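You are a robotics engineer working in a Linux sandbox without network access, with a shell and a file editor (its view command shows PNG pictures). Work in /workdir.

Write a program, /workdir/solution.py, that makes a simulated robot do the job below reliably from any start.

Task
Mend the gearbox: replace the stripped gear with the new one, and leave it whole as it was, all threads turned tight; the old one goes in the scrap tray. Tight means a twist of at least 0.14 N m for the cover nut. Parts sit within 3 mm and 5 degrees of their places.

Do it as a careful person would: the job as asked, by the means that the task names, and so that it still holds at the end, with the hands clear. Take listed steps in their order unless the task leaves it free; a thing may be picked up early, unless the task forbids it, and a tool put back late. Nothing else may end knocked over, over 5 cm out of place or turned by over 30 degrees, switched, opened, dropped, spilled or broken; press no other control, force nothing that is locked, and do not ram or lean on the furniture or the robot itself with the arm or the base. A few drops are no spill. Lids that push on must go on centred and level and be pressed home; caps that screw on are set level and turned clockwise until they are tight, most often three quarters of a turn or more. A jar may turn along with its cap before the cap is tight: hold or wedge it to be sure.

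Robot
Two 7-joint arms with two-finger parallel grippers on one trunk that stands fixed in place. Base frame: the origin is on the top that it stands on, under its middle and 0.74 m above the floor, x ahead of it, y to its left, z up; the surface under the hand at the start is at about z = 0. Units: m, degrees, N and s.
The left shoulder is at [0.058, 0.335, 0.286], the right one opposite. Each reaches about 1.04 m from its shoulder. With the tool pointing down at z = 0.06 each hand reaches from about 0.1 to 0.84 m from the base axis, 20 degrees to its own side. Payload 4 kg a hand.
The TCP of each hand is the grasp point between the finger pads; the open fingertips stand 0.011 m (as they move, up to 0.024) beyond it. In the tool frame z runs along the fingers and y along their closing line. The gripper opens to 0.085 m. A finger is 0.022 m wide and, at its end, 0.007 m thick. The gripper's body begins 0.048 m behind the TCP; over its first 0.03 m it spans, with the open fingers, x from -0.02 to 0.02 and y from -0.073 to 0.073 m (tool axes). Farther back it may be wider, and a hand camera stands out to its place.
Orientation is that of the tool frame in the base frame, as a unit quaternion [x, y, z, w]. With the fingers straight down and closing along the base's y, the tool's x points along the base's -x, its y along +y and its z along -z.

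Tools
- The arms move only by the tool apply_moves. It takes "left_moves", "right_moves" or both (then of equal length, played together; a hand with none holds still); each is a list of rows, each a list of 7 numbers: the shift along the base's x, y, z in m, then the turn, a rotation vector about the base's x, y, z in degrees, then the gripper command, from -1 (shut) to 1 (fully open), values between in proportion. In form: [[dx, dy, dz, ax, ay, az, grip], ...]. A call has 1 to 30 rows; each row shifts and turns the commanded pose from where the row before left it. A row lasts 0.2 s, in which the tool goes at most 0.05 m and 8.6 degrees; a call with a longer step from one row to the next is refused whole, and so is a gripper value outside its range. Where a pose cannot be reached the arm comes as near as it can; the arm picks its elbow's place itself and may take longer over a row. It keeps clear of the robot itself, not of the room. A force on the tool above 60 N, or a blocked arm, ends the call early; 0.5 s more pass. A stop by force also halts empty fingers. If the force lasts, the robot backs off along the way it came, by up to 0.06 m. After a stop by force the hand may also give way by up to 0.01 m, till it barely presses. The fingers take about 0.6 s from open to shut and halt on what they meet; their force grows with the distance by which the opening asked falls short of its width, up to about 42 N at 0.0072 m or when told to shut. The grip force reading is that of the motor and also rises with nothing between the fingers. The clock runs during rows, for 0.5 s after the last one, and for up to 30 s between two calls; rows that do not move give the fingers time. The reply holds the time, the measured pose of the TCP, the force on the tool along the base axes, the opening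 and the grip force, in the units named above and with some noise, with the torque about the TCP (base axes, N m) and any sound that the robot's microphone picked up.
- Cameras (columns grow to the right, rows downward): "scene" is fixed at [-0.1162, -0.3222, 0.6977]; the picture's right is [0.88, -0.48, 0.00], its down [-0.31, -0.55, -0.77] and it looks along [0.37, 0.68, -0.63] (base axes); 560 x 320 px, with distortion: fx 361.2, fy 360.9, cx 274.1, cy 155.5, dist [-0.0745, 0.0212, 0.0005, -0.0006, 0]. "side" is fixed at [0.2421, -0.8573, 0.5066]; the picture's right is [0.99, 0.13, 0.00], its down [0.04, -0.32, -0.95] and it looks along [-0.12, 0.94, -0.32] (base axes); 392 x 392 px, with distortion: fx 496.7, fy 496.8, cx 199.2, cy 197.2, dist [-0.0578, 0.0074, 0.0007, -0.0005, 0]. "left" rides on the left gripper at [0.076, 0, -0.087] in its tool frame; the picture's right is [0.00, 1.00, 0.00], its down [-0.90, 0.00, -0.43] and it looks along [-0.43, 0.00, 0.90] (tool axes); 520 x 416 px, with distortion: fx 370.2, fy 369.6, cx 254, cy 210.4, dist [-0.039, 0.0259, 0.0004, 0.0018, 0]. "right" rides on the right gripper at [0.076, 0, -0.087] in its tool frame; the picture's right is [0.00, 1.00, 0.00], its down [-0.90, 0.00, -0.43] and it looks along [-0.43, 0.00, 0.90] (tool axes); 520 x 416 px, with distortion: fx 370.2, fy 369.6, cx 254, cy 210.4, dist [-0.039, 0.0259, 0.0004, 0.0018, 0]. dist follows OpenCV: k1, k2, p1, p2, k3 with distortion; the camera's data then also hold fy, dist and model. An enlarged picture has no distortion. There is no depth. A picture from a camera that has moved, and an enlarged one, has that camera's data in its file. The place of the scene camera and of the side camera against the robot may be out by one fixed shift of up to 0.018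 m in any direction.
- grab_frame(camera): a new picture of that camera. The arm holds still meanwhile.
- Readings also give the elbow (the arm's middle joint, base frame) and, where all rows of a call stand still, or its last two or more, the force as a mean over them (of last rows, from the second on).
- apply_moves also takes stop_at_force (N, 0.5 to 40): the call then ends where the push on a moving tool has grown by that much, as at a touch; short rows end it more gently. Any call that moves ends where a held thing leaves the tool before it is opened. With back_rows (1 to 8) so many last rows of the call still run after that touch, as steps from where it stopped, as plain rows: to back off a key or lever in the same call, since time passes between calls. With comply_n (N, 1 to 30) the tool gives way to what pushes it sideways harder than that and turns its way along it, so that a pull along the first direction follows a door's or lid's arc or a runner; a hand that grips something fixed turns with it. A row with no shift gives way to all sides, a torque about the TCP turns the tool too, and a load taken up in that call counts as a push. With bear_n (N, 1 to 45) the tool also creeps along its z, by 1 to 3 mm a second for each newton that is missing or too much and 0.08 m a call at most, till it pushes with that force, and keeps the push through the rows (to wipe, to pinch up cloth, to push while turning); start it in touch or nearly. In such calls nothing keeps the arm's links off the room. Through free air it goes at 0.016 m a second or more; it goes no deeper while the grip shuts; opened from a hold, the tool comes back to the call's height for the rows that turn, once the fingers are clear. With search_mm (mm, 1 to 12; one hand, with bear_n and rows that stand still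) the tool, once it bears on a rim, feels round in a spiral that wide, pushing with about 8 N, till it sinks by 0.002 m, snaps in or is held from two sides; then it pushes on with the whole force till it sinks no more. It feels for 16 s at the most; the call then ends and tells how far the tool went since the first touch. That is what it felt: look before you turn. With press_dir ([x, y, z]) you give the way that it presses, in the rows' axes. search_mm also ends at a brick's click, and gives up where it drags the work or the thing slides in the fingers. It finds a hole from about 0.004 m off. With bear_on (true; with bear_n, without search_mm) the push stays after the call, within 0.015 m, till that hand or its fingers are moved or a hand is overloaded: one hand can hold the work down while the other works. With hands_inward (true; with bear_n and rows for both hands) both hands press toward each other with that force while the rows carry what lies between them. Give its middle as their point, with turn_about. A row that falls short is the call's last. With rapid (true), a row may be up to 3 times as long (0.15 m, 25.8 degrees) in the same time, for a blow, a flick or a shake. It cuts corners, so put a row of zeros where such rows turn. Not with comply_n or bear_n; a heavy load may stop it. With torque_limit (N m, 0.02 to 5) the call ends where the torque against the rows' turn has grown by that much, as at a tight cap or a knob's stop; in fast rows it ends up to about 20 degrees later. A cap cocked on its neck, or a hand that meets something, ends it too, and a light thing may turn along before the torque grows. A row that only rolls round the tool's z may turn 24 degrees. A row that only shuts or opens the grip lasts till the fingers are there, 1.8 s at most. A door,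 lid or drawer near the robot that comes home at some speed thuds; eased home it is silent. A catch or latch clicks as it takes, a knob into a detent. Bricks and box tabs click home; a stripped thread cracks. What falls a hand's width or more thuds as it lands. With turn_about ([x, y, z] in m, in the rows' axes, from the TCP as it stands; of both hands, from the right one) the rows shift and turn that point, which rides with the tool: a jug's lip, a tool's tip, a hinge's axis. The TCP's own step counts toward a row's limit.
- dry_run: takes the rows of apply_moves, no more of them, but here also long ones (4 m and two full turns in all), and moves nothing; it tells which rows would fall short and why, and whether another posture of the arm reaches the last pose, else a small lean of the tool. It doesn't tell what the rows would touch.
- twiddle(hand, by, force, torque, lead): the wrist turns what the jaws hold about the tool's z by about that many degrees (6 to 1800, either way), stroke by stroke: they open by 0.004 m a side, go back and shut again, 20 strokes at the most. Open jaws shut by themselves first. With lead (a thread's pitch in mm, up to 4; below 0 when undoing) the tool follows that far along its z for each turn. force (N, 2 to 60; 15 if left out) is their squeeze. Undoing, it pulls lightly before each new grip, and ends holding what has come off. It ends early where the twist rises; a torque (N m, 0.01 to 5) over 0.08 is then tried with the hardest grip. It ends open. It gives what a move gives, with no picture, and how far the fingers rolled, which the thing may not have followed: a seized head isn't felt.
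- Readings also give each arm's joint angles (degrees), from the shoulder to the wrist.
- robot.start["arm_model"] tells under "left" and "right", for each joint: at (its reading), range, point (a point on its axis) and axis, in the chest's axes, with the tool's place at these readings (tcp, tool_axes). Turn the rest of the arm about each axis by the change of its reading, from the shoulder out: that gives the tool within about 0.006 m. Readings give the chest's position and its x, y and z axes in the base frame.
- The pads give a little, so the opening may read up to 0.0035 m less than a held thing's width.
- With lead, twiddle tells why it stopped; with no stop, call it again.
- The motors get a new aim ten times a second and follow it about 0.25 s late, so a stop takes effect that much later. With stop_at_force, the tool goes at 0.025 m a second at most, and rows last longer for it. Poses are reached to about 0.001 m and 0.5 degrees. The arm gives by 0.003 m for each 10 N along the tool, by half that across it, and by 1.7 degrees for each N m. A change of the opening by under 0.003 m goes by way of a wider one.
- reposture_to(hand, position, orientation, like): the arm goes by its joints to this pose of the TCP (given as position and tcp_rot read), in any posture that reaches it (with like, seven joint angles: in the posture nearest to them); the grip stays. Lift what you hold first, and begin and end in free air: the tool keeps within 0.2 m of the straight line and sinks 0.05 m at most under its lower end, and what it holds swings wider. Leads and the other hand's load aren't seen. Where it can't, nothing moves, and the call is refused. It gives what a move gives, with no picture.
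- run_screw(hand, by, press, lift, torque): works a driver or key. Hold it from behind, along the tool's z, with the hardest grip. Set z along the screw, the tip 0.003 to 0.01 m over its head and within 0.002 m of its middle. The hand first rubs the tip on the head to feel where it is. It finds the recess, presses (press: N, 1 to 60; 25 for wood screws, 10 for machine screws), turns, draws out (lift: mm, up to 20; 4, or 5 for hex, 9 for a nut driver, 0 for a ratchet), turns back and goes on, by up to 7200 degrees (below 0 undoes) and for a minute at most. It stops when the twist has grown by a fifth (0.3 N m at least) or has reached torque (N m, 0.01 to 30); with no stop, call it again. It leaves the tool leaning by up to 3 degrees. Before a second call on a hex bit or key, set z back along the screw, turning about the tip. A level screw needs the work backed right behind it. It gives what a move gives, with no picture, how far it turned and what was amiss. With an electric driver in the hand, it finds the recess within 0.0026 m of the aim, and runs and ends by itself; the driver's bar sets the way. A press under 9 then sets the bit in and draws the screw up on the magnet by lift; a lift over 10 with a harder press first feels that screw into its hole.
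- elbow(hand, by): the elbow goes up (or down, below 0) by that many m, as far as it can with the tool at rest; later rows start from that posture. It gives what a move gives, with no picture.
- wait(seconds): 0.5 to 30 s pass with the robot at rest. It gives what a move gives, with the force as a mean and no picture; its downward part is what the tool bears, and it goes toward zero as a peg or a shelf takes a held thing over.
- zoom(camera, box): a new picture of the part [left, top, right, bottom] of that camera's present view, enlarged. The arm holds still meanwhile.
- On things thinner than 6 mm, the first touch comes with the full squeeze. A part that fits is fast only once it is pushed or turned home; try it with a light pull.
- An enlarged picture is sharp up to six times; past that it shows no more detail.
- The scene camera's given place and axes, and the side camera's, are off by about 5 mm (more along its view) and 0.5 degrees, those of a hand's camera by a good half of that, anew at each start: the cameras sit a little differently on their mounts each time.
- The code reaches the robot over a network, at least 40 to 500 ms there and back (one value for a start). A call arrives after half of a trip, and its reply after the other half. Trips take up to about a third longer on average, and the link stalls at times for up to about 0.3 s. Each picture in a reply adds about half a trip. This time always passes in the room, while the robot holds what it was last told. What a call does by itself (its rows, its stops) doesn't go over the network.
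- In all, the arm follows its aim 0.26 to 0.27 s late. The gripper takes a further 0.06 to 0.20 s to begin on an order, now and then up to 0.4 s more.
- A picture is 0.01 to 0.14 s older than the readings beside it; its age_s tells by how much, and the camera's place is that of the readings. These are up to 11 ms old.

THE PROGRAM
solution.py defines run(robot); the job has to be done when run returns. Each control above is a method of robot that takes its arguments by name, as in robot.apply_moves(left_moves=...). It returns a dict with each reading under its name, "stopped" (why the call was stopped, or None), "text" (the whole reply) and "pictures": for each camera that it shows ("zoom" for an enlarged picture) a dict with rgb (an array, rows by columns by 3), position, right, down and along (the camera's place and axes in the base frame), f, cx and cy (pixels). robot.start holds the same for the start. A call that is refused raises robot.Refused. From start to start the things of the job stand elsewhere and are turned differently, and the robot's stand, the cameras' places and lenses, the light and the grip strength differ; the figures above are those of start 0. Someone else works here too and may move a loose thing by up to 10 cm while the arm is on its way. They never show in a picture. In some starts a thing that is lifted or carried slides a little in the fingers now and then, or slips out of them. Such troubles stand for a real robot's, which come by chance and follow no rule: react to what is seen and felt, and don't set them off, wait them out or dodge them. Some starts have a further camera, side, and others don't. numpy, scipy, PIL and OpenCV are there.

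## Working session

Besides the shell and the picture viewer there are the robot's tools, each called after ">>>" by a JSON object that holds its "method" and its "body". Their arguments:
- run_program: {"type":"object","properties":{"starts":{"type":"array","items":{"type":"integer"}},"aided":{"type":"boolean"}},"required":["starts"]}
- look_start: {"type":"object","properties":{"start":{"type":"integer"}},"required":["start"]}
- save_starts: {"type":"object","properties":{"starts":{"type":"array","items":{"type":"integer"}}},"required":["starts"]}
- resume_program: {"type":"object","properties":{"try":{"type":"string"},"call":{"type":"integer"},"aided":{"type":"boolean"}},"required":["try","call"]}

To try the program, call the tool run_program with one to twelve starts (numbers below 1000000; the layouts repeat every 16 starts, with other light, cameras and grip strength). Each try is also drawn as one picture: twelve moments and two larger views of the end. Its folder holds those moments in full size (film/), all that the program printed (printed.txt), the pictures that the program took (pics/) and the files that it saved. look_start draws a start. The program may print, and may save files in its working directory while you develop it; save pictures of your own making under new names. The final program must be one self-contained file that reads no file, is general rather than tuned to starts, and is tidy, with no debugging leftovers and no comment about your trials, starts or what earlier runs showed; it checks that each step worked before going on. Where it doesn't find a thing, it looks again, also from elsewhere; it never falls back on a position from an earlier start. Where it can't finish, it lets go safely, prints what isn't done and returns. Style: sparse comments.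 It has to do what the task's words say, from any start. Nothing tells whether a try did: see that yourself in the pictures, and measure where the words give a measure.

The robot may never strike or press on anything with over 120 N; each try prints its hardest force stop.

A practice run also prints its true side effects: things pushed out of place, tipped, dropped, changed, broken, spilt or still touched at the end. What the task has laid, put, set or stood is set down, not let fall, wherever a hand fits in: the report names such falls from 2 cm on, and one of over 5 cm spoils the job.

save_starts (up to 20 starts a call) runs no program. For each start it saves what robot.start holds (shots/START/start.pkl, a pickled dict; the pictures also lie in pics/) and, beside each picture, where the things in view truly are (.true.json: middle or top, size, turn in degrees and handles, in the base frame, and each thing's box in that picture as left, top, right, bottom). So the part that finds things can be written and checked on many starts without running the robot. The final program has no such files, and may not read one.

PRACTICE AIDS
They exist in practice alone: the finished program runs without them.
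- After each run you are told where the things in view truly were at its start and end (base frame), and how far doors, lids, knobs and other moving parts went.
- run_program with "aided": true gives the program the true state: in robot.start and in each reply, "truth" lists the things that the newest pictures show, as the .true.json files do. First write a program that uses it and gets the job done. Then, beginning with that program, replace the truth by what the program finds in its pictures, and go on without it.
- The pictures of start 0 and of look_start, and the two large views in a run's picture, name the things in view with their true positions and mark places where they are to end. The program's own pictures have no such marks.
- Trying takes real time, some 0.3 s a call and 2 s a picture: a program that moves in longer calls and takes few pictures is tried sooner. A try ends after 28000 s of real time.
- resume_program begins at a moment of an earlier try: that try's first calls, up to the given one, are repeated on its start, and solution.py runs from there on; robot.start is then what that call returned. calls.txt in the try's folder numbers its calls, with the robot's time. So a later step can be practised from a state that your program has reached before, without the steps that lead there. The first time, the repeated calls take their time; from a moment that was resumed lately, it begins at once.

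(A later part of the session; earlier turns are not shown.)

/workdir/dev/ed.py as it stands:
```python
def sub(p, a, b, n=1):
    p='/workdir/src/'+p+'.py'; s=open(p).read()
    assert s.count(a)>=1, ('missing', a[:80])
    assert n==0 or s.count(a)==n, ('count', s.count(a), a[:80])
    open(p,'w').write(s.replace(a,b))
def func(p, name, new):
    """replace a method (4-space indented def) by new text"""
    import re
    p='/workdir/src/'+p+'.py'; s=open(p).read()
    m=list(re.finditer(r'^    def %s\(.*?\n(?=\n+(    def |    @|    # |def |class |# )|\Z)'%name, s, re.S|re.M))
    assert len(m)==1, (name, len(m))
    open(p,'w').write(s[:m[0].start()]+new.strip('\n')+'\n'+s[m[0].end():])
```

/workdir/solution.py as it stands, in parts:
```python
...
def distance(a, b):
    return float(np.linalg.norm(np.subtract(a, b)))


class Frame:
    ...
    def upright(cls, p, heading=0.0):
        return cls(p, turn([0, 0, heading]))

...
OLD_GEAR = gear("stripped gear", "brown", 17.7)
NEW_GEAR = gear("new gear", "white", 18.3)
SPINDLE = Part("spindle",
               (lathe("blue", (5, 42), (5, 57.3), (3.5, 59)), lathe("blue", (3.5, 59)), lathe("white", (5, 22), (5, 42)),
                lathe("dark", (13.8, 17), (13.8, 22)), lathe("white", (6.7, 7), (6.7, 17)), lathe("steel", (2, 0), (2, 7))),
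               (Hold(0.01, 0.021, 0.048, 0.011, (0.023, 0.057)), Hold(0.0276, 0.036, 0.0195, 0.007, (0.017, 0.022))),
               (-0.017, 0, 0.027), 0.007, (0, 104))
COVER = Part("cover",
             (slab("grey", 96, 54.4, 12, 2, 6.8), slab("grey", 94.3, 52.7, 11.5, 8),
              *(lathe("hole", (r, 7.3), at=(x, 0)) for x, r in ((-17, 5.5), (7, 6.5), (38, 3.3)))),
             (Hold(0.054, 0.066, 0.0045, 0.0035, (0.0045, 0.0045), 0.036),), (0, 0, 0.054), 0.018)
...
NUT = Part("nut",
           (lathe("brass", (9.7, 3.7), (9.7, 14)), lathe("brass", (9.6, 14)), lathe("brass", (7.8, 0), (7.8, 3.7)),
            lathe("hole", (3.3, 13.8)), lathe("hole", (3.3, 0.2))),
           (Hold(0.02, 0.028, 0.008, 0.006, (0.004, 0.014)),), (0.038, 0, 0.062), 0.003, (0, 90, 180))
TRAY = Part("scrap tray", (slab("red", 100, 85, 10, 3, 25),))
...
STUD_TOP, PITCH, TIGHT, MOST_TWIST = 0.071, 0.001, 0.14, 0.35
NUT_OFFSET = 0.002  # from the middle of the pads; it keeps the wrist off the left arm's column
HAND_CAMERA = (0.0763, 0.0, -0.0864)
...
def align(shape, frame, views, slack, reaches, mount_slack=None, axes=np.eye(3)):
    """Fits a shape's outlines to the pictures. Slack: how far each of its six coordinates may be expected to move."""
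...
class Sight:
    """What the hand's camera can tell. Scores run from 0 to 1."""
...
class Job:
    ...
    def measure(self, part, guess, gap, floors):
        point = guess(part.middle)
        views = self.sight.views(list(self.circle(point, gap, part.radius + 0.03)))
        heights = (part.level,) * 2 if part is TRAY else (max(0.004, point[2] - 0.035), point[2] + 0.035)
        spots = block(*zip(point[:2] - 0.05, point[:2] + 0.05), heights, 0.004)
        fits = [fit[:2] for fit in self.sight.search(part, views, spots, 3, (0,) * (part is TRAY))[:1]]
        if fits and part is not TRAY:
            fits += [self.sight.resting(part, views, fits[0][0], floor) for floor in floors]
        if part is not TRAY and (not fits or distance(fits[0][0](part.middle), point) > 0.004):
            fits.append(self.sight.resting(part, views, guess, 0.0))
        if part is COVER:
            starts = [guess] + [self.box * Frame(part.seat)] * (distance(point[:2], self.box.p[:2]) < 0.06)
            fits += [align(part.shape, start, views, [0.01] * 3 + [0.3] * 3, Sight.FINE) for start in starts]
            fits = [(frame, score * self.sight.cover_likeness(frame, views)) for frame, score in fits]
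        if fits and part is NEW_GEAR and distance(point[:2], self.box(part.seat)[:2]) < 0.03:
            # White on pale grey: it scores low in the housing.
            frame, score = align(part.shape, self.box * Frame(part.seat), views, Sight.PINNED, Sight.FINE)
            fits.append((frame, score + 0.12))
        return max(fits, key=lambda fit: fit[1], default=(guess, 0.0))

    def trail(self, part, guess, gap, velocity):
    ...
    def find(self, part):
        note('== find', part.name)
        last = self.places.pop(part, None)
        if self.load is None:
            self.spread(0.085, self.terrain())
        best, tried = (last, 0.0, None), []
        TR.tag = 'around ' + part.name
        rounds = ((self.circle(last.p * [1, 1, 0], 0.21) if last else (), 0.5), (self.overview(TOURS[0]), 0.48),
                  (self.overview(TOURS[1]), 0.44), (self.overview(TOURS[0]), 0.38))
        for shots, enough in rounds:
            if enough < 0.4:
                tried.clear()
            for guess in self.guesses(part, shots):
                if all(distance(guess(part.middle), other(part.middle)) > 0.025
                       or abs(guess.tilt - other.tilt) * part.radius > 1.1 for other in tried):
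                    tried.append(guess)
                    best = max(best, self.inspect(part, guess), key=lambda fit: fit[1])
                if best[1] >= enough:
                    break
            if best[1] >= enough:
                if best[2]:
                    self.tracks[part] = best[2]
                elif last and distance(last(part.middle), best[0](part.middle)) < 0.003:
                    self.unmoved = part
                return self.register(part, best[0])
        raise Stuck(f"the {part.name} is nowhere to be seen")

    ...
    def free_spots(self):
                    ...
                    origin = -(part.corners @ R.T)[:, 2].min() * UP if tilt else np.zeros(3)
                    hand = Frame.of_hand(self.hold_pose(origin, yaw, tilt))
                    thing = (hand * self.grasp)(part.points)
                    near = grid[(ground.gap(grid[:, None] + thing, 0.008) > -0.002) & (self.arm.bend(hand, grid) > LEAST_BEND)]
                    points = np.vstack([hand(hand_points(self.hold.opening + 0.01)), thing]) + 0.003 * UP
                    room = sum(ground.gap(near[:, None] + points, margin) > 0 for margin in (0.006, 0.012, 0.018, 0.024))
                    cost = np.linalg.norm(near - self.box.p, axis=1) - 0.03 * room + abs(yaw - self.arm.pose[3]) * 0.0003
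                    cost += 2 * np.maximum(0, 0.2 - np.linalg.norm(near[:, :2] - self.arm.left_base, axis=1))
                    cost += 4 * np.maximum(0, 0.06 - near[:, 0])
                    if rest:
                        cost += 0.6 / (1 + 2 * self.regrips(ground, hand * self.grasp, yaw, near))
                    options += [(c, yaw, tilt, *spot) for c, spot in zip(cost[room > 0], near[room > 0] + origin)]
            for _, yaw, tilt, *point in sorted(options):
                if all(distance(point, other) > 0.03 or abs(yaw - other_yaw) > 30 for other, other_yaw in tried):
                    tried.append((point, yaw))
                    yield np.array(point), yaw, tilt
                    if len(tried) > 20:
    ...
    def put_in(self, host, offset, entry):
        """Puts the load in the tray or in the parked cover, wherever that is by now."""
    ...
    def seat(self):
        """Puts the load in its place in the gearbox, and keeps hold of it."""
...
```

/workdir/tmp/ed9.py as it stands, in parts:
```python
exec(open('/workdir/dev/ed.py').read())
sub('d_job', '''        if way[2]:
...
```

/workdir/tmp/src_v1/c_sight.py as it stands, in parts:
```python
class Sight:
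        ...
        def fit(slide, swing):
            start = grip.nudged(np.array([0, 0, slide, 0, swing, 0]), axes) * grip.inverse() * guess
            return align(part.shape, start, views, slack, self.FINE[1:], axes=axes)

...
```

```bash
cd /workdir; sed -n 831,1125p src/d_job.py; cat dev/x11.py; cat tmp/plan.py
```

```text
            self.load, self.places[part] = None, arm.frame * self.grasp
            self.miss(part)
        arm.grip(self.hold.opening)
        arm.shift(0.05 * UP, 0.005, stop_at_force=10)

    def put_in(self, host, offset, entry):
        """Puts the load in the tray or in the parked cover, wherever that is by now."""
        note('== put in', host.name)
        for _ in range(4):
            point = self.places[host](offset)
            self.make_room(point)
            way = self.bring(self.ways_to(point), 0.045)
            if not self.look(host):
                raise Trouble(f"the {host.name} is not where it was")
            way = (self.places[host](offset), *way[1:])
            if distance(point, way[0]) < 0.005:
                self.arm.follow([self.hold_pose(*way) + 0.03 * RISE], 0.01)
                if self.lower(way, entry):
                    return self.release()
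                self.draw(0.02)
        raise NoWay(f"the {self.load.name} does not go into the {host.name}")

    def seat(self):
        """Puts the load in its place in the gearbox, and keeps hold of it."""
        part, arm = self.load, self.arm
        note('== seat', part.name)
        point = self.box([*part.seat[:2], STUD_TOP - part.entry] if part is NUT else part.seat)
        self.make_room(self.box(NUT.seat))
        for _ in range(3):
            way = self.bring(self.ways_to(point), 0.016 if part is NUT else 0.045)
            if part is COVER:
                top = self.places[SPINDLE](0.059 * UP) - self.box(SPINDLE.seat)
                over_spindle = self.hold_pose(point + top * [1, 1, 0] + 0.036 * UP, way[1])
                arm.follow([over_spindle])
                arm.settle(over_spindle)
                arm.shift(-0.012 * UP, 0.002, stop_at_force=3)
            if self.lower(way, part.entry):
                return way
            self.draw(max(0.005, self.hold_pose(*way)[2] + 0.04 - arm.pose[2]))
        if part is not NEW_GEAR:
            self.done.discard(ORDER[ORDER.index(part) - 1])
        raise NoWay(f"the {part.name} does not go home")

    # The nut

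    def nut_pose(self, foot, yaw):
        """The fingers stay well above the cover, lest they drag it round."""
        return self.grip_pose(Frame([*self.box(NUT.seat)[:2], foot + 0.002]), NUT.holds[0], (yaw, 0, 0), -NUT_OFFSET)

    def reach_nut(self, foot):
        """Brings the open fingers round the nut on its stud; gives the yaws between which they can turn it."""
        arm, self.hold = self.arm, NUT.holds[0]
        self.make_room(self.box(NUT.seat))
        if distance(arm.frame.p, self.nut_pose(foot, arm.pose[3])[:3]) <= 0.006:
            arm.grip(self.hold.opening)
        else:
            self.spread(self.hold.opening, self.terrain())
            if not any(self.go(self.nut_pose(foot + 0.026, yaw), [self.nut_pose(foot, yaw)]) for yaw in (-210, -180, -240, -135)):
                raise NoWay("the nut is out of reach")
            pose = self.nut_pose(foot, arm.pose[3])
            arm.settle(pose + 0.026 * RISE, 0.001)
            if not arm.follow([pose], 0.005, stop_at_force=4):
                self.miss(NUT)
                raise Trouble("the fingers met something beside the nut")
        now = arm.pose[3]
        low, high = (next((yaw for yaw in yaws if arm.reaches([self.nut_pose(foot, at) for at in np.linspace(now, yaw, 6)])), now)
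                     for yaws in (range(-285, int(now), 15), range(max(-90, int(now)), int(now), -15)))
        if high - low < 45:
            raise NoWay("there is no room to turn the nut")
        note('span', low, high)
        return low, min(high, low + 192)

    def regrip_nut(self, foot, yaw):
        """The open fingers turn back above the gear's stem, which stands close by."""
        arm, goal, above = self.arm, self.nut_pose(foot, yaw), self.nut_pose(foot + 0.007, self.arm.pose[3])
        arm.set_opening(self.hold.opening)
        arm.play([arm.row(), arm.row(above[:3] - arm.frame.p), *arm.stroke(yaw - arm.pose[3], 0), arm.row(-0.007 * UP)])
        arm.settle(goal, 0.0009)
        arm.grip(0.0)
        if abs(arm.width - self.hold.width) > 0.003:
            arm.grip(self.hold.opening)
            self.miss(NUT)
            raise Trouble("no hold on the nut")

    def unscrew(self):
        note('== unscrew')
        arm, foot, turned = self.arm, self.places[NUT].p[2], 0.0
        self.done.discard(NUT)
        low, high = self.reach_nut(foot)
        while turned < 3600:
            self.regrip_nut(foot, low)
            start = arm.pose[3]
            arm.play(arm.stroke(high - start, (high - start) / 360 * PITCH, 12 if turned else 8))
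            angle = max(arm.pose[3] - start, 10)
            turned, foot = turned + angle, min(foot + angle / 360 * PITCH, STUD_TOP - NUT.entry)
            self.places[NUT] = self.box * Frame([*NUT.seat[:2], foot])
            gripped = arm.frame
            arm.shift(0.006 * UP, 0.001, stop_at_force=4)
            if arm.pose[2] > gripped.p[2] + 0.004 or arm.width < self.hold.width - 0.004:
                note('turned', turned)
                self.take_hold(NUT, arm.frame * gripped.inverse() * self.places[NUT])
                return self.draw(0.008)
        raise Trouble("the nut does not come off")

    def run_down(self, low, high):
        """Screws the nut on till it meets the cover."""
        arm, foot, turned, jams = self.arm, self.places[NUT].p[2], 0.0, 0
        while turned < 3600 and jams < 3:
            self.regrip_nut(foot, high)
            start = arm.pose[3]
            if turned < 350 and foot > NUT.seat[2] + 0.004:
                arm.play(arm.stroke(low - start, 0, 8), bear_n=4, comply_n=2)
            else:
                arm.play(arm.stroke(low - start, (low - start) / 360 * PITCH), torque_limit=0.08)
            angle = max(start - arm.pose[3], 10)
            turned, foot = turned + angle, max(foot - angle / 360 * PITCH, NUT.seat[2])
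            self.places[NUT] = self.box * Frame([*NUT.seat[:2], foot])
            if arm.stopped:
                if self.nut_gap() < 0.002:
                    return True
                jams += 1
        return False

    def nut_gap(self):
        TR.tag = 'gap nut'
        seat = self.box * Frame(NUT.seat)
        views = self.sight.close_up(NUT, seat, 0.015)
        fits = [align(NUT.shape, seat * Frame(gap * UP), views, [0.0002, 0.0002, 0.004, 0, 0, 0], Sight.FINE[1:])
                for gap in (0, 0.003, 0.006)]
        frame, score = max(fits, key=lambda fit: fit[1])
        note('nut gap', 1000 * (frame.p[2] - seat.p[2]), '%.2f' % score, ERR(NUT, frame))
        return frame.p[2] - seat.p[2] if score > 0.4 else math.inf

    def draw_tight(self, low, high):
        """The pads slip on the knurl, yet each stroke draws the nut tighter: the less twist they give, the more strokes."""
        note('== slip')
        arm, twists = self.arm, []
        while len(twists) < 30:
            self.regrip_nut(NUT.seat[2], min(high, (low + high) / 2 + 30))
            arm.play(arm.stroke(-min(60, high - low), 0, 2), torque_limit=MOST_TWIST)
            twists.append(MOST_TWIST if arm.stopped else max(0.0, arm.reply["right_moment"][2]))
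            note('twist', arm.reply["right_moment"][2])
            if len(twists) >= 3 and np.square(twists).sum() >= 6 * TIGHT ** 2:
                print(f"The nut was drawn tight in {len(twists)} strokes, the pads slipping at {np.median(twists):.2f} N m.")
                return True
        return False

    def tighten(self):
        note('== tighten')
        arm = self.arm
        low, high = self.reach_nut(self.places[NUT].p[2])
        if not self.run_down(low, high):
            self.unscrew()
            self.park(NUT)
            self.miss(NUT)
            raise Trouble("the nut does not run down its thread")
        tight = self.draw_tight(low, high)
        arm.grip(self.hold.opening)
        arm.shift(0.045 * UP)
        arm.grip(0.085)
        if not tight:
            raise Trouble("the nut does not come tight")

    def check_closed(self):
        if not any(self.go((*self.box.p[:2], 0.13, yaw, 0, 0)) for yaw in (-270, -225, -180)):
            raise NoWay("the gearbox cannot be looked at")
        if not self.look(COVER) or not self.is_seated(COVER):
            self.done.discard(COVER)
            raise Trouble("the cover has shifted under the nut")
        if self.nut_gap() > 0.0025:
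            self.miss(NUT)
            raise Trouble("the nut is not down on the cover")

    # The course of the job

    def take(self, part):
        if self.load not in (None, part):
            self.park(self.load)
        if self.load is None:
            if part is NUT and self.is_seated(NUT):
                self.unscrew()
            else:
                self.pick(part)
        if part not in (NUT, COVER) and self.hold.width == part.holds[0].width and UPRIGHT < abs(self.slant) < MOST_PIVOT + 3:
            self.pivot()

    def park(self, part):
        self.take(part)
        try:
            if part is SPINDLE and abs(self.slant) <= UPRIGHT and COVER in self.parked and self.places[COVER].tilt < 3:
                self.put_in(COVER, (NUT.seat[0], 0, 0.001), SPINDLE.entry)
        except NoWay:
            pass
        if self.load is not None:
            self.set_down()
        self.parked.add(part)

    def install(self, part):
        if part is not NUT or self.load is not None or not self.is_seated(NUT):
            self.take(part)
            if abs(self.slant) > UPRIGHT:
                return self.park(part)
            try:
                if part is OLD_GEAR:
                    return self.put_in(TRAY, TRAY_FLOOR * UP, 0)
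                way = self.seat()
            except NoWay:
                self.park(part)
                raise
            if part is not NUT:
                return self.release(seated=True)
            self.load, self.places[NUT] = None, Frame(way[0])
        self.tighten()
        self.check_closed()
        self.done.add(NUT)

    def step(self):
        if TRAY not in self.places and TRAY not in self.missing:
            return self.survey()
        if self.missing:
            return self.find(self.missing[0])
        wanted = next(part for part in ORDER if part not in self.done)
        in_box = self.box.inverse()(self.places[OLD_GEAR].p)
        stray = wanted is OLD_GEAR and (np.abs(in_box[:2]) > np.divide(HOUSING_SIZE, 2)).any()
        for part in reversed(ORDER[max(ORDER.index(wanted) + 1, 2):]):
            if part not in self.parked and not stray:
                return self.park(part)
        self.install(wanted)
        if wanted is NUT and self.upset:
            self.upset = False
            self.missing += [TRAY, OLD_GEAR]

    def back_off(self, trouble):
        """After a failed step: up and away, with whatever is still in the fingers."""
        arm = self.arm
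        if OLD_GEAR in self.done and TRAY in self.places:
            self.upset |= distance(arm.frame.p[:2], self.places[TRAY].p[:2]) < 0.12
        if self.load is None and arm.width > 0.004:
            arm.grip(max(arm.width + 0.008, 0.0425 * (arm.command + 1)))
        if arm.pose[2] < 0.14:
            arm.shift(0.035 * UP, 0.005, stop_at_force=10)
        if self.load is not None and arm.width > self.hold.width - 0.004 and not self.check_grasp():
            self.let_go()
        if isinstance(trouble, NoWay):
            if distance(arm.frame.p[:2], arm.left_base) < 0.18:
                arm.left_away(arm.frame.p)
            with suppress(Trouble):
                self.retreat()

    def work(self):
        troubles = 0
        for _ in range(60):
            if len(self.done) == len(ORDER) and not self.missing:
                return
            try:
                self.check_load()
                self.unwind()
                self.step()
            except (Trouble, self.arm.robot.Refused) as trouble:
                print(f"{trouble}.".capitalize()); note('TROUBLE', trouble)
                self.back_off(trouble)
                troubles += 1
                if troubles > 14:
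                    break
        raise Stuck("too much has gone wrong")

    def leave(self):
        """Sets down what is still held and takes the hand clear."""
        for _ in range(3):
            try:
                self.check_load()
                if self.load is not None:
                    self.set_down()
            except Trouble as trouble:
                self.back_off(trouble)
        if self.load is not None:
            self.let_go()
        self.arm.shift(max(0.0, 0.22 - self.arm.pose[2]) * UP, 0.02)
        self.arm.grip(0.085)


def run(robot):
    job = Job(robot)
    try:
        job.work()
        print("The gearbox is mended.")
    except Exception as reason:
        note(traceback.format_exc())
        print(f"Not finished: {reason}. Not in place: {', '.join(part.name for part in ORDER if part not in job.done)}.")
    job.leave()


_bring = Job.bring
def bring(self, ways, above):
    part = self.load
    if self.victim is not part:
        return _bring(self, ways, above)
    share = self.rng.uniform(0.0, 1.1)
    follow = self.arm.travel
    def cut(poses, step=0.03, **k):
        rows = self.arm.rows_through(poses, step)
        self.arm.travel = follow; self.victim = None
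        n = max(1, min(len(rows), int(share * len(rows))))
        rows = rows[:n] + [[*r[:6], (self.hold.width + 0.008) / 0.0425 - 1] for r in (rows[n:] + [[0] * 7] * 4)[:4]]
        if len(rows) > 28: self.arm.play(rows[:-12]); rows = rows[-12:]
        self.arm.play(rows); self.arm.wait(0.5); self.arm.command = 0; self.arm.grip(0.0)
        self.state = 'from %s' % np.round(1000 * self.arm.pose[:3]).astype(int)
        note('DROP', part.name, 'share %.2f' % share, self.arm.pose)
        return False
    self.arm.travel = cut
    try: return _bring(self, ways, above)
    finally: self.arm.travel = follow
Job.bring = bring
def tighten(self):
    if self.arm.width < 0.023: self.hold = NUT.holds[0]; self.load = NUT; self.draw(0.02)
    raise StopIteration
Job.tighten = tighten
def work(self):
    self.victim = None
    self.survey(); arm = self.arm
    self.rng = np.random.default_rng(int(1e4 * TR.start['right_position'][0] + 1e5 * TR.start['left_position'][0]) + SEED)
    for part in PLANS[self.rng.integers(len(PLANS))]:
        if arm.time > LIMIT: break
        t0 = arm.time; troubles = []; self.state = ''; self.victim = part; ok = False; picks = 0
        for _ in range(18):
            try:
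                if part is NEW_GEAR and OLD_GEAR not in self.done and not self.missing: self.step(); continue
                self.done |= set(ORDER[:ORDER.index(part)])
                self.check_load(); self.unwind()
                if self.missing:
                    first = self.missing[0] is part and '>' not in self.state and self.state
                    self.find(self.missing[0])
                    if first: self.state += ' > %s t%d' % (np.round(1000 * self.places[part](part.middle)).astype(int), self.places[part].tilt)
                    continue
                above = [p for p in ORDER[max(2, ORDER.index(part) + 1):] if p not in self.parked]
                if above: self.park(above[-1]); continue
                picks += 1
                if self.victim is part and (self.load is part or part in self.done or self.is_seated(part)): self.park(part); continue
                if part in self.done: ok = True; break
                self.install(part)
            except StopIteration:
                ok = True; break
            except Trouble as trouble:
                note('TROUBLE', trouble); troubles.append(str(trouble).replace('the ', '').replace(part.name, '').strip()); self.back_off(trouble)
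            except Stuck as trouble:
                troubles.append('STUCK'); break
        note('RESULT', part.name, ok)
        print(part.name, self.state, 'ok' if ok else 'FAILED', '%.0f s' % (arm.time - t0), picks, troubles[1:])
        if not ok: return
Job.work = work
PLANS = [[NUT] * 8, [SPINDLE] * 6]; SEED = 2; LIMIT = 650
```

```bash
cd /workdir; grep "^#" runs/066_start130/log.txt | tail -60 | cut -c1-200; cat src/b_view.py
```

```text
# short -0.6257
# look spindle 0.57 err [-0.3, -0.8, -0.5] t0/0
# RESULT spindle True
# == pick spindle
# look spindle 0.64 err [-0.2, -0.8, -0.5] t0/0
# held spindle 0.61 err [-0.2, 0.2, -0.5] t1/0 change [0.2, 0.0, 0.0]
# == put in cover
# DROP spindle share 0.37 [0.1978, 0.0711, 0.1218, -239.9024, 0.1145, -0.1987]
# TROUBLE the spindle has slipped out
# == find spindle
# lying 0.51 err [0.7, -1.0, 0.6] t104/103
# watch 0.61 err [-0.4, -0.3, 0.6] t104/103
# velocity [0.002, 0.005, 0.0] 0.60 0.59
# inspect spindle 0.67 err [-0.2, -0.5, 0.6] t104/103 
# == pick spindle
# look spindle 0.66 err [-0.5, -0.4, 0.6] t104/103
# held spindle 0.63 err [-0.4, 0.3, -0.3] t103/102 change [1.2, -0.0, 0.0]
# == pivot -98.1855
# held spindle 0.35 err [-0.6, -8.5, -12.8] t0/5 change [0.1, -0.1, 3.8]
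# askew spindle 0.59 err [0.2, 0.1, -0.6] t6/5
# == seat spindle
# held spindle 0.52 err [-0.3, 0.4, 0.3] t1/1 change [0.1, 0.0, 0.0]
# short -0.4702
# look spindle 0.55 err [-0.3, 0.0, -0.5] t1/0
# RESULT spindle True
# == pick spindle
# look spindle 0.55 err [-0.4, -0.1, -0.5] t1/0
# held spindle 0.54 err [-0.5, -0.3, -0.5] t1/1 change [1.1, -0.0, 0.0]
# == put in cover
# DROP spindle share 1.09 [0.2083, 0.036, 0.1151, -90.1621, -0.1621, -0.0002]
# TROUBLE the spindle has slipped out
# == find spindle
# lying 0.00 None
# lying 0.00 None
# lying 0.00 None
# guesses [('0.32 0.34', 'err [-9.3, -1.9, 1.2] t22/0'), ('0.26 0.34', 'err [-9.2, -9.4, 4.9] t30/0'), ('0.14 0.30', 'err [87.7, -14.4, 20.1] t43/0'), ('0.14 0.30', 'err [73.1, -15.2, 29.0] t34/0')]
# watch 0.00 None
# inspect spindle 0.34 err [-11.5, -2.8, -1.2] t28/0 
# watch 0.00 None
# inspect spindle 0.25 err [88.2, -28.4, -19.4] t104/0 printed
# lying 0.00 None
# lying 0.00 None
# lying 0.00 None
# lying 0.00 None
# guesses [('0.24 0.38', 'err [-9.0, -7.1, 0.4] t26/0'), ('0.23 0.37', 'err [-9.6, -12.9, -5.6] t36/0'), ('0.14 0.32', 'err [93.0, -18.4, -13.0] t41/0'), ('0.18 0.22', 'err [157.6, 152.6, 45.0] t65/0'
# watch 0.00 None
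# inspect spindle 0.28 err [88.9, -47.1, -19.4] t104/0 printed
# lying 0.00 None
# lying 0.00 None
# lying 0.00 None
# lying 0.50 err [-0.0, -1.0, -1.5] t0/0
# guesses [('0.44 0.36', 'err [-0.6, 0.0, -3.0] t2/0'), ('0.15 0.26', 'err [90.2, -51.3, 20.9] t22/0'), ('0.13 0.28', 'err [90.7, 47.9, -3.2] t86/0'), ('0.14 0.22', 'err [98.9, 181.4, 9.9] t44/0')]
# lying 0.00 None
# lying 0.00 None
# lying 0.00 None
# lying 0.00 None
# guesses [('0.24 0.39', 'err [-9.0, -7.2, 0.6] t26/0'), ('0.23 0.37', 'err [-8.8, -10.4, 0.2] t30/0'), ('0.12 0.24', 'err [107.7, 161.6, 46.5] t71/0'), ('0.11 0.19', 'err [-191.9, -5.4, -13.5] t92/0'
# watch 0.00 None
# inspect spindle 0.34 err [-11.6, -3.3, 1.1] t27/0 
# RESULT spindle False


# Pictures

def ramp(value, low, high):
    return np.clip((value - low) / (high - low), 0, 1)


BENCH_TINT = np.array([-0.125, 0.0, -0.135])
COLOURS = {
    "bench": lambda r, b, light: ramp(-r - b, 0.06, 0.16) * ramp(b - r, 0.3, 0.15) * ramp(r - b, 0.45, 0.3),
    "blue": lambda r, b, light: ramp(b - r, 0.15, 0.5) * ramp(b, 0.1, 0.3),
    "brass": lambda r, b, light: ramp(-b, 0.25, 0.65) * ramp(r, -0.08, 0.02) * ramp(r, 0.65, 0.45),
    "brown": lambda r, b, light: ramp(r - b, 0.25, 0.55) * ramp(r, 0.0, 0.12) * ramp(r + b, 0.55, 0.25),
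    "red": lambda r, b, light: ramp(r + b, 0.4, 0.7) * ramp(r, 0.5, 0.8),
    "white": lambda r, b, light: ramp(light, 0.1, 0.7) * ramp(np.hypot(r, b), 0.3, 0.15),
    "grey": lambda r, b, light: ramp(light, -0.3, 0.1) * ramp(r + b, -0.16, -0.04) * ramp(np.hypot(r, b), 0.3, 0.15),
    "dark": lambda r, b, light: ramp(light, 0.1, -0.3) * ramp(r + b, -0.16, -0.04) * ramp(np.hypot(r, b), 0.3, 0.15),
}


def log_colours(rgb, blur):
    return np.log(cv2.GaussianBlur(rgb.astype(np.float32), (0, 0), blur) + 6)


def bench_colour(pictures):
    pixels = np.vstack([log_colours(picture["rgb"], 2)[::4, ::4].reshape(-1, 3) for picture in pictures])
    pixels = pixels[pixels[:, 1] > 3.6]
    green = 2 * pixels[:, 1] - pixels[:, 0] - pixels[:, 2]
    pixels = pixels[green > np.percentile(green, 70)]
    return np.median(pixels - pixels[:, 1:2], 0) + np.median(pixels[:, 1])


class View:
    """One picture of the hand's camera, with its colours referred to the bench's."""

    def __init__(self, picture, hiding, bench, mount, shift):
        rgb, self.f, self.time = picture["rgb"], picture["f"], picture["time"]
        self.centre = np.array([picture["cx"], picture["cy"]])
        if picture.get("dist") is not None:
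            lens = np.array([[self.f, 0, self.centre[0]], [0, picture["fy"], self.centre[1]], [0, 0, 1]])
            plain = lens.copy()
            plain[1, 1] = self.f
            rgb = cv2.undistort(rgb, lens, np.array(picture["dist"]), None, plain)
        self.size, self.mount = np.array(rgb.shape[1::-1]), mount
        self.given = Frame(-shift) * Frame.of_camera(picture)
        self.log = log_colours(rgb, 1.0) - (bench - BENCH_TINT).astype(np.float32)
        self.maps = {}
        self.clear = np.zeros(rgb.shape[:2], np.uint8)
        self.clear[3:-3, 3:-3] = 1
        for corners in hiding:
            outline = np.clip(self.project(corners), -3000, 3000).astype(np.int32)
            cv2.fillConvexPoly(self.clear, cv2.convexHull(outline), 0)

    @property
    def camera(self):
        return self.given.nudged(self.mount, self.given.R)

    def over(self, ground):
        """The same view, with all that stands on that ground blanked out."""
        camera, view = self.camera, copy(self)
        rays = np.dstack([(np.indices(self.size).T - self.centre) / self.f, np.ones(self.clear.shape)]) @ camera.R.T
        rays /= np.minimum(rays[..., 2:], -0.05)
        view.maps, view.clear = {}, self.clear.copy()
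        for z in (0.005, 0.02, 0.035, 0.05):
            view.clear &= ground.under(camera.p + (z - camera.p[2]) * rays, 0) < z
        return view

    def project(self, points, camera=None):
        local = (camera or self.camera).inverse()(points)
        return local[..., :2] / np.maximum(local[..., 2:], 0.005) * self.f + self.centre

    def pick(self, image, pixels):
        index = np.clip(np.rint(pixels), 0, self.size - 1).astype(int)
        return image[index[..., 1], index[..., 0]]

    def blend(self, image, pixels):
        return cv2.remap(image, pixels.astype(np.float32), None, cv2.INTER_LINEAR, borderMode=cv2.BORDER_REPLICATE)

    def likeness(self, colour):
        if colour not in self.maps:
            log = cv2.GaussianBlur(self.log, (0, 0), 1.5) if colour == "bench" else self.log
            light = log[..., 1]
            self.maps[colour] = COLOURS[colour](log[..., 0] - light, log[..., 2] - light, light).astype(np.float32)
        return self.maps[colour]

    def evidence(self, colour, size):
        """How much more a pixel has the colour than its surroundings have."""
        if (colour, size) not in self.maps:
            like = self.likeness(colour) * self.clear
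            scale = self.f / self.camera.p[2]
            window = (int(3 * size * scale) | 1,) * 2
            around = cv2.blur(like, window) / (cv2.blur(np.float32(self.clear), window) + 1e-3)
            self.maps[colour, size] = (cv2.GaussianBlur(like, (0, 0), 0.0015 * scale) - 0.8 * around) * self.clear
        return self.maps[colour, size]

    def plain(self, points):
        """For each of the points that is in view, whether the picture is even about it."""
        pixels = self.project(points[:, None] + ring(0.003, 0, 4))
        return (np.ptp(self.pick(self.log[..., 1], pixels), axis=1) < 0.12)[self.pick(self.clear, pixels).all(1)]

    def outline(self, shape, frame, spacing=0.0012):
        """Points on the visible outlines of a shape, in its own axes, with their normals in the picture."""
        eye = frame.inverse()(self.camera.p)[2]
        order = sorted(shape, key=lambda s: max(s.corners[:, 2].min() - eye, eye - s.corners[:, 2].max())
                       - 0.002 * (s.colour == "hole") + 1e-4 * np.ptp(s.corners[:, 2]))
        flat = [self.project(frame(solid.corners)) for solid in order]
        hulls = [cv2.convexHull(pixels.astype(np.float32), returnPoints=False)[:, 0] for pixels in flat]
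        scale = self.f / np.linalg.norm(self.camera.p - frame.p)
        sides = []
        for pixels, hull in zip(flat, hulls):
            side = pixels[np.roll(hull, -1)] - pixels[hull]
            length = np.linalg.norm(side, axis=1) + 1e-9
            sides.append((length, side[:, ::-1] * [1, -1] / length[:, None]))
        found = []
        for k, (solid, hull, (length, normals)) in enumerate(zip(order, hulls, sides)):
            ends = np.r_[0, np.cumsum(length)]
            along = np.arange(0, ends[-1], spacing * scale)
            side = np.searchsorted(ends, along, "right") - 1
            share = ((along - ends[side]) / length[side])[:, None]
            points = solid.corners[hull[side]] * (1 - share) + solid.corners[np.roll(hull, -1)[side]] * share
            pixels = self.project(frame(points))
            seen = self.pick(self.clear, pixels) > 0
            for j in range(k):
                seen &= ((pixels[:, None] - flat[j][hulls[j]]) * sides[j][1]).sum(-1).max(1) > 0.0004 * scale
            found.append((solid.colour, points[seen], normals[side][seen]))
        return [piece for piece in found if len(piece[1])]

    def edges(self, shape, frame, offsets):
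        """Outline points, their normals in pixels per metre, and how edge-like the picture is at offsets along these."""
        found = []
        for colour, points, normals in self.outline(shape, frame):
            world = frame(points)
            normals = normals * (self.f / self.camera.inverse()(world)[:, 2:])
            line = self.project(world)[:, None] + normals[:, None] * offsets[:, None]
            gap = normals[:, None] * max(0.0003, offsets[1] - offsets[0])
            taps = [line + side * normals[:, None, ::-1] * [1, -1] for side in (-0.001, 0, 0.001)]
            step = sum(self.blend(self.log, tap - gap) - self.blend(self.log, tap + gap) for tap in taps) / 3
            contrast = np.abs(step.mean(-1)) + 2 * np.ptp(step, axis=-1)
            window = np.ones((1, 2 * min(15, math.ceil(0.0012 / (offsets[1] - offsets[0]))) + 1), np.uint8)
            strength = contrast / (cv2.dilate(contrast, window) + 0.15)
            if colour == "hole":
                strength *= np.where(step.mean(-1) < 0, 0.9, 0.5)
            elif colour == "steel":
                strength *= 0.8
            else:
                like = self.likeness(colour)
                fall = sum(self.blend(like, tap - 3 * gap) - self.blend(like, tap + 3 * gap) for tap in taps) / 3
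                strength *= 0.6 + 0.4 * np.clip(1.5 * fall, -1, 1)
            found.append((points, normals, strength * self.pick(self.clear, line)))
        return [np.vstack(column) for column in zip(*found)]


def align(shape, frame, views, slack, reaches, mount_slack=None, axes=np.eye(3)):
    """Fits a shape's outlines to the pictures. Slack: how far each of its six coordinates may be expected to move."""
    slack = np.r_[slack, np.zeros(6) if mount_slack is None else mount_slack]
    free, total, nudge = np.flatnonzero(slack), np.zeros(12), np.eye(6) * 1e-5
    for reach in reaches:
        offsets = np.linspace(-reach, reach, 31)
        slopes, strengths = [], []
        for view in views:
            found = view.edges(shape, frame, offsets)
            if not found:
                continue
            points, normals, strength = found
            start = view.project(frame(points))
            moved = [view.project(frame.nudged(nudge[k], axes)(points)) if k < 6 else
                     view.project(frame(points), view.camera.nudged(nudge[k - 6], view.given.R)) for k in free]
            slopes.append(((np.array(moved) - start) * normals).sum(-1).T / (normals ** 2).sum(1, keepdims=True) / 1e-5)
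            strengths.append(strength)
        if not slopes:
            return frame, 0.0
        slope, strength, step = np.vstack(slopes), np.vstack(strengths) ** 2, np.zeros(len(free))
        for blur in reach * np.geomspace(0.45, 0.15, 10):
            weights = strength * np.exp(-0.5 * ((offsets - (slope @ step)[:, None]) / blur) ** 2)
            mass = weights.sum(1)
            aim = weights @ offsets / (mass + 1e-9)
            trust = mass / (mass + 0.2) / (3 * blur) ** 2
            stiffness = slope.T @ (slope * trust[:, None]) + np.diag(slack[free] ** -2)
            step = np.linalg.solve(stiffness, slope.T @ (trust * aim) - total[free] / slack[free] ** 2)
        change = np.zeros(12)
        change[free] = step
        total += change
        frame = frame.nudged(change[:6], axes)
        views[0].mount += change[6:]
    near = np.abs(offsets - (slope @ step)[:, None]) < 0.0005
    return frame, float(np.sqrt((strength * near).max(1)).mean())


def body_points(shape):
    """Points spread through the coloured solids, by colour."""
    random, found = np.random.default_rng(0), []
    for solid in shape:
        if solid.colour in COLOURS and np.ptp(solid.corners[:, 2]) > 0:
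            middle = solid.corners.mean(0)
            corners = solid.corners[random.permutation(len(solid.corners))[:20]]
            found.append((solid.colour, middle + (corners - middle) * random.uniform(0.55, 0.92, (20, 1))))
    return found


def colour_match(views, colour, size, points):
    """Mean evidence for a colour at the points, over the views that show them."""
    total, count = 0.0, 0.6
    for view in views:
        pixels = view.project(points)
        total, count = total + view.pick(view.evidence(colour, size), pixels), count + view.pick(view.clear, pixels)
    return total / count


def poses_by_colour(part, views, spots, count, rests):
    """Likely poses of a thing that covers one of the spots, at one of the given tilts or, if there are none, at any."""
    random, shape, free = np.random.default_rng(0), part.shape, not rests
    groups, anchor = body_points(shape), shape[0].corners.mean(0)
    corners = part.corners - anchor
    coloured = np.vstack([points for colour, points in groups if colour == shape[0].colour]) - anchor
    size = round(float(np.ptp(corners, axis=0).max()) / 2, 3)
    probes = np.vstack([ring(0.3 * np.ptp(shape[0].corners[:, 1]), 0, 6), np.zeros(3)])
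    planes = [turn([0, 0, 0])] + [turn([0, 0, heading]) @ turn([0, 90, 0]) for heading in (0, 45, 90, 135) if rests != (0,)]
    value = np.max([colour_match(views, shape[0].colour, size, spots[:, None] + probes @ R.T).mean(1) for R in planes], 0)
    for _ in range(count):
        spot = spots[value.argmax()]
        if value.max() < 0.08:
            return
        value[np.linalg.norm(spots - spot, axis=1) < 0.012 + size / 2] = 0
        if free:
            turns = Rotation.from_quat(random.normal(size=(2000, 4)))
        else:
            turns = Rotation.from_euler("yz", np.c_[random.choice(rests, 2000), random.uniform(0, 360, 2000)], degrees=True)
        at = spot - turns.apply(random.choice(coloured, 2000)) + random.normal(0, 0.15 * size, (2000, 3))
        if not free:
            at[:, 2] = spot[2] + corners[:, 2].min() - (turns.as_matrix()[:, 2] @ corners.T).min(1)
        for spread in np.geomspace(1, 0.1, 8):
            R = turns.as_matrix().transpose(0, 2, 1)
            clouds = [(points - anchor) @ R + at[:, None] for _, points in groups]
            score = np.mean([colour_match(views, colour, size, cloud).mean(1) for (colour, _), cloud in zip(groups, clouds)], 0)
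            if free and part is COVER:
                score -= np.maximum(0, colour_match(views, "grey", size, (COVER_SURROUND - anchor) @ R + at[:, None])).mean(1)
            score += 30 * np.minimum(0, np.min([cloud[..., 2].min(1) for cloud in clouds], 0))
            best = np.argsort(-score)[:40]
            frame = Frame(at[best[0]], R[best[0]].T) * Frame(-anchor)
            parents, fresh = np.tile(best, 12), spread * (np.arange(480) >= 40)[:, None]
            at = at[parents] + fresh * random.normal(0, 0.005, (480, 3)) * [1, 1, free]
            turns = Rotation.from_rotvec(fresh * random.normal(0, 0.3, (480, 3)) * [free, free, 1]) * turns[parents]
        yield frame, float(score[best[0]])
```

```bash
cd /workdir; cat > tmp/e1.py <<'EOF'
exec(open('/workdir/dev/ed.py').read())
sub('d_job', '''        if fits and part is NEW_GEAR and distance(point[:2], self.box(part.seat)[:2]) < 0.03:
            # White on pale grey: it scores low in the housing.
            frame, score = align(part.shape, self.box * Frame(part.seat), views, Sight.PINNED, Sight.FINE)
            fits.append((frame, score + 0.12))
        return max(fits, key=lambda fit: fit[1], default=(guess, 0.0))
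''', '''        for socket in self.sockets(part):
            if fits and distance(point[:2], socket.p[:2]) < 0.03:
                # The white gear scores low in the pale housing.
                frame, score = align(part.shape, socket, views, Sight.PINNED, Sight.FINE)
                fits.append((frame, score + (0.12 if part is NEW_GEAR else 0.03)))
        return max(fits, key=lambda fit: fit[1], default=(guess, 0.0))

    def sockets(self, part):
        """The places into which a small part may have dropped upright."""
        if part in (TRAY, COVER):
            return []
        sockets = [self.box * Frame(part.seat)] + [self.box * Frame(NUT_START)] * (part is NUT)
        return sockets + [self.places[COVER] * Frame(SPINDLE_PARK)] if part is SPINDLE and COVER in self.places else sockets
''')
sub('d_job', "self.put_in(COVER, (NUT.seat[0], 0, 0.001), SPINDLE.entry)", "self.put_in(COVER, SPINDLE_PARK, SPINDLE.entry)")
sub('d_job', "point = self.box([*part.seat[:2], STUD_TOP - part.entry] if part is NUT else part.seat)", "point = self.box(NUT_START if part is NUT else part.seat)")
sub('d_job', "min(foot + angle / 360 * PITCH, STUD_TOP - NUT.entry)", "min(foot + angle / 360 * PITCH, NUT_START[2])")
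sub('a_base', "NUT_OFFSET = 0.002", "NUT_START = (*NUT.seat[:2], STUD_TOP - NUT.entry)\nSPINDLE_PARK = (*NUT.seat[:2], 0.001)  # in the stud's hole of the cover, which keeps it upright\nNUT_OFFSET = 0.002")
sub('d_job', "abs(guess.tilt - other.tilt) * part.radius > 1.1", "abs(guess.tilt - other.tilt) * part.radius > 0.6")
sub('d_job', "cost += 4 * np.maximum(0, 0.06 - near[:, 0])", "cost += 3 * np.maximum(0, 0.08 - near[:, 0] - thing[:, 0].min())")
EOF
python3 tmp/e1.py; cat dev/build.sh; cat dev/x8.py | head -60
cat > tmp/plan.py <<'EOF'
PLANS = [[COVER] * 6, [NEW_GEAR] * 6, [OLD_GEAR] * 4 + [COVER] * 3]; SEED = 3; LIMIT = 600
EOF
dev/build.sh dev/x11.py tmp/plan.py; python3 -c "import ast;ast.parse(open('solution.py').read())"
```

```text
#!/bin/bash
cd /workdir; cat src/a_base.py src/b_view.py src/c_sight.py src/d_job.py $@ dev/trace2.py dev/trace.py > solution.py; python3 -m py_compile solution.py

def work(self):
    self.survey(); arm = self.arm
    rng = np.random.default_rng(int(1e4 * TR.start['right_position'][0] + 1e5 * TR.start['left_position'][0]) + 13)
    for k in range(5):
        t0 = arm.time; troubles = []; dropped = False; state = ''
        for _ in range(9):
            try:
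                self.check_load()
                if self.missing: self.find(self.missing[0]); continue
                if NUT not in self.parked: self.park(NUT); continue
                self.take(COVER)
                if abs(self.slant) > 27: self.park(COVER); continue
                if dropped: break
                off = np.array([rng.uniform(-0.022, 0.022), rng.uniform(-0.04, 0.04), 0.09 + rng.uniform(0.002, 0.012)])
                way = self.ways_to(self.box.p + off)[0]
                pose = self.hold_pose(way[0], way[1] + rng.choice([0, 0, rng.uniform(-5, 25)]))
                if not self.go(pose): print('no go'); continue
                arm.grip(0.062); arm.wait(1); arm.grip(0.07); dropped = True
                c = TR.truth['cover']; state = '%s y%d t%d' % (np.round(1000 * (np.array(c['centre']) - self.box.p)).astype(int), c['yaw'], c['tilt'])
                note('DROP', state); self.lose_load('is dropped')
            except Trouble as trouble:
                note('TROUBLE', trouble); troubles.append(str(trouble)[4:]); self.back_off(trouble)
            except Stuck as trouble:
                troubles.append('STUCK'); dropped = False; break
        if not dropped or self.load is not COVER:
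            print(state, 'FAILED', troubles[1:]); return
        print(state, 'ok %.0f s' % (arm.time - t0), troubles[1:])
Job.work = work
```

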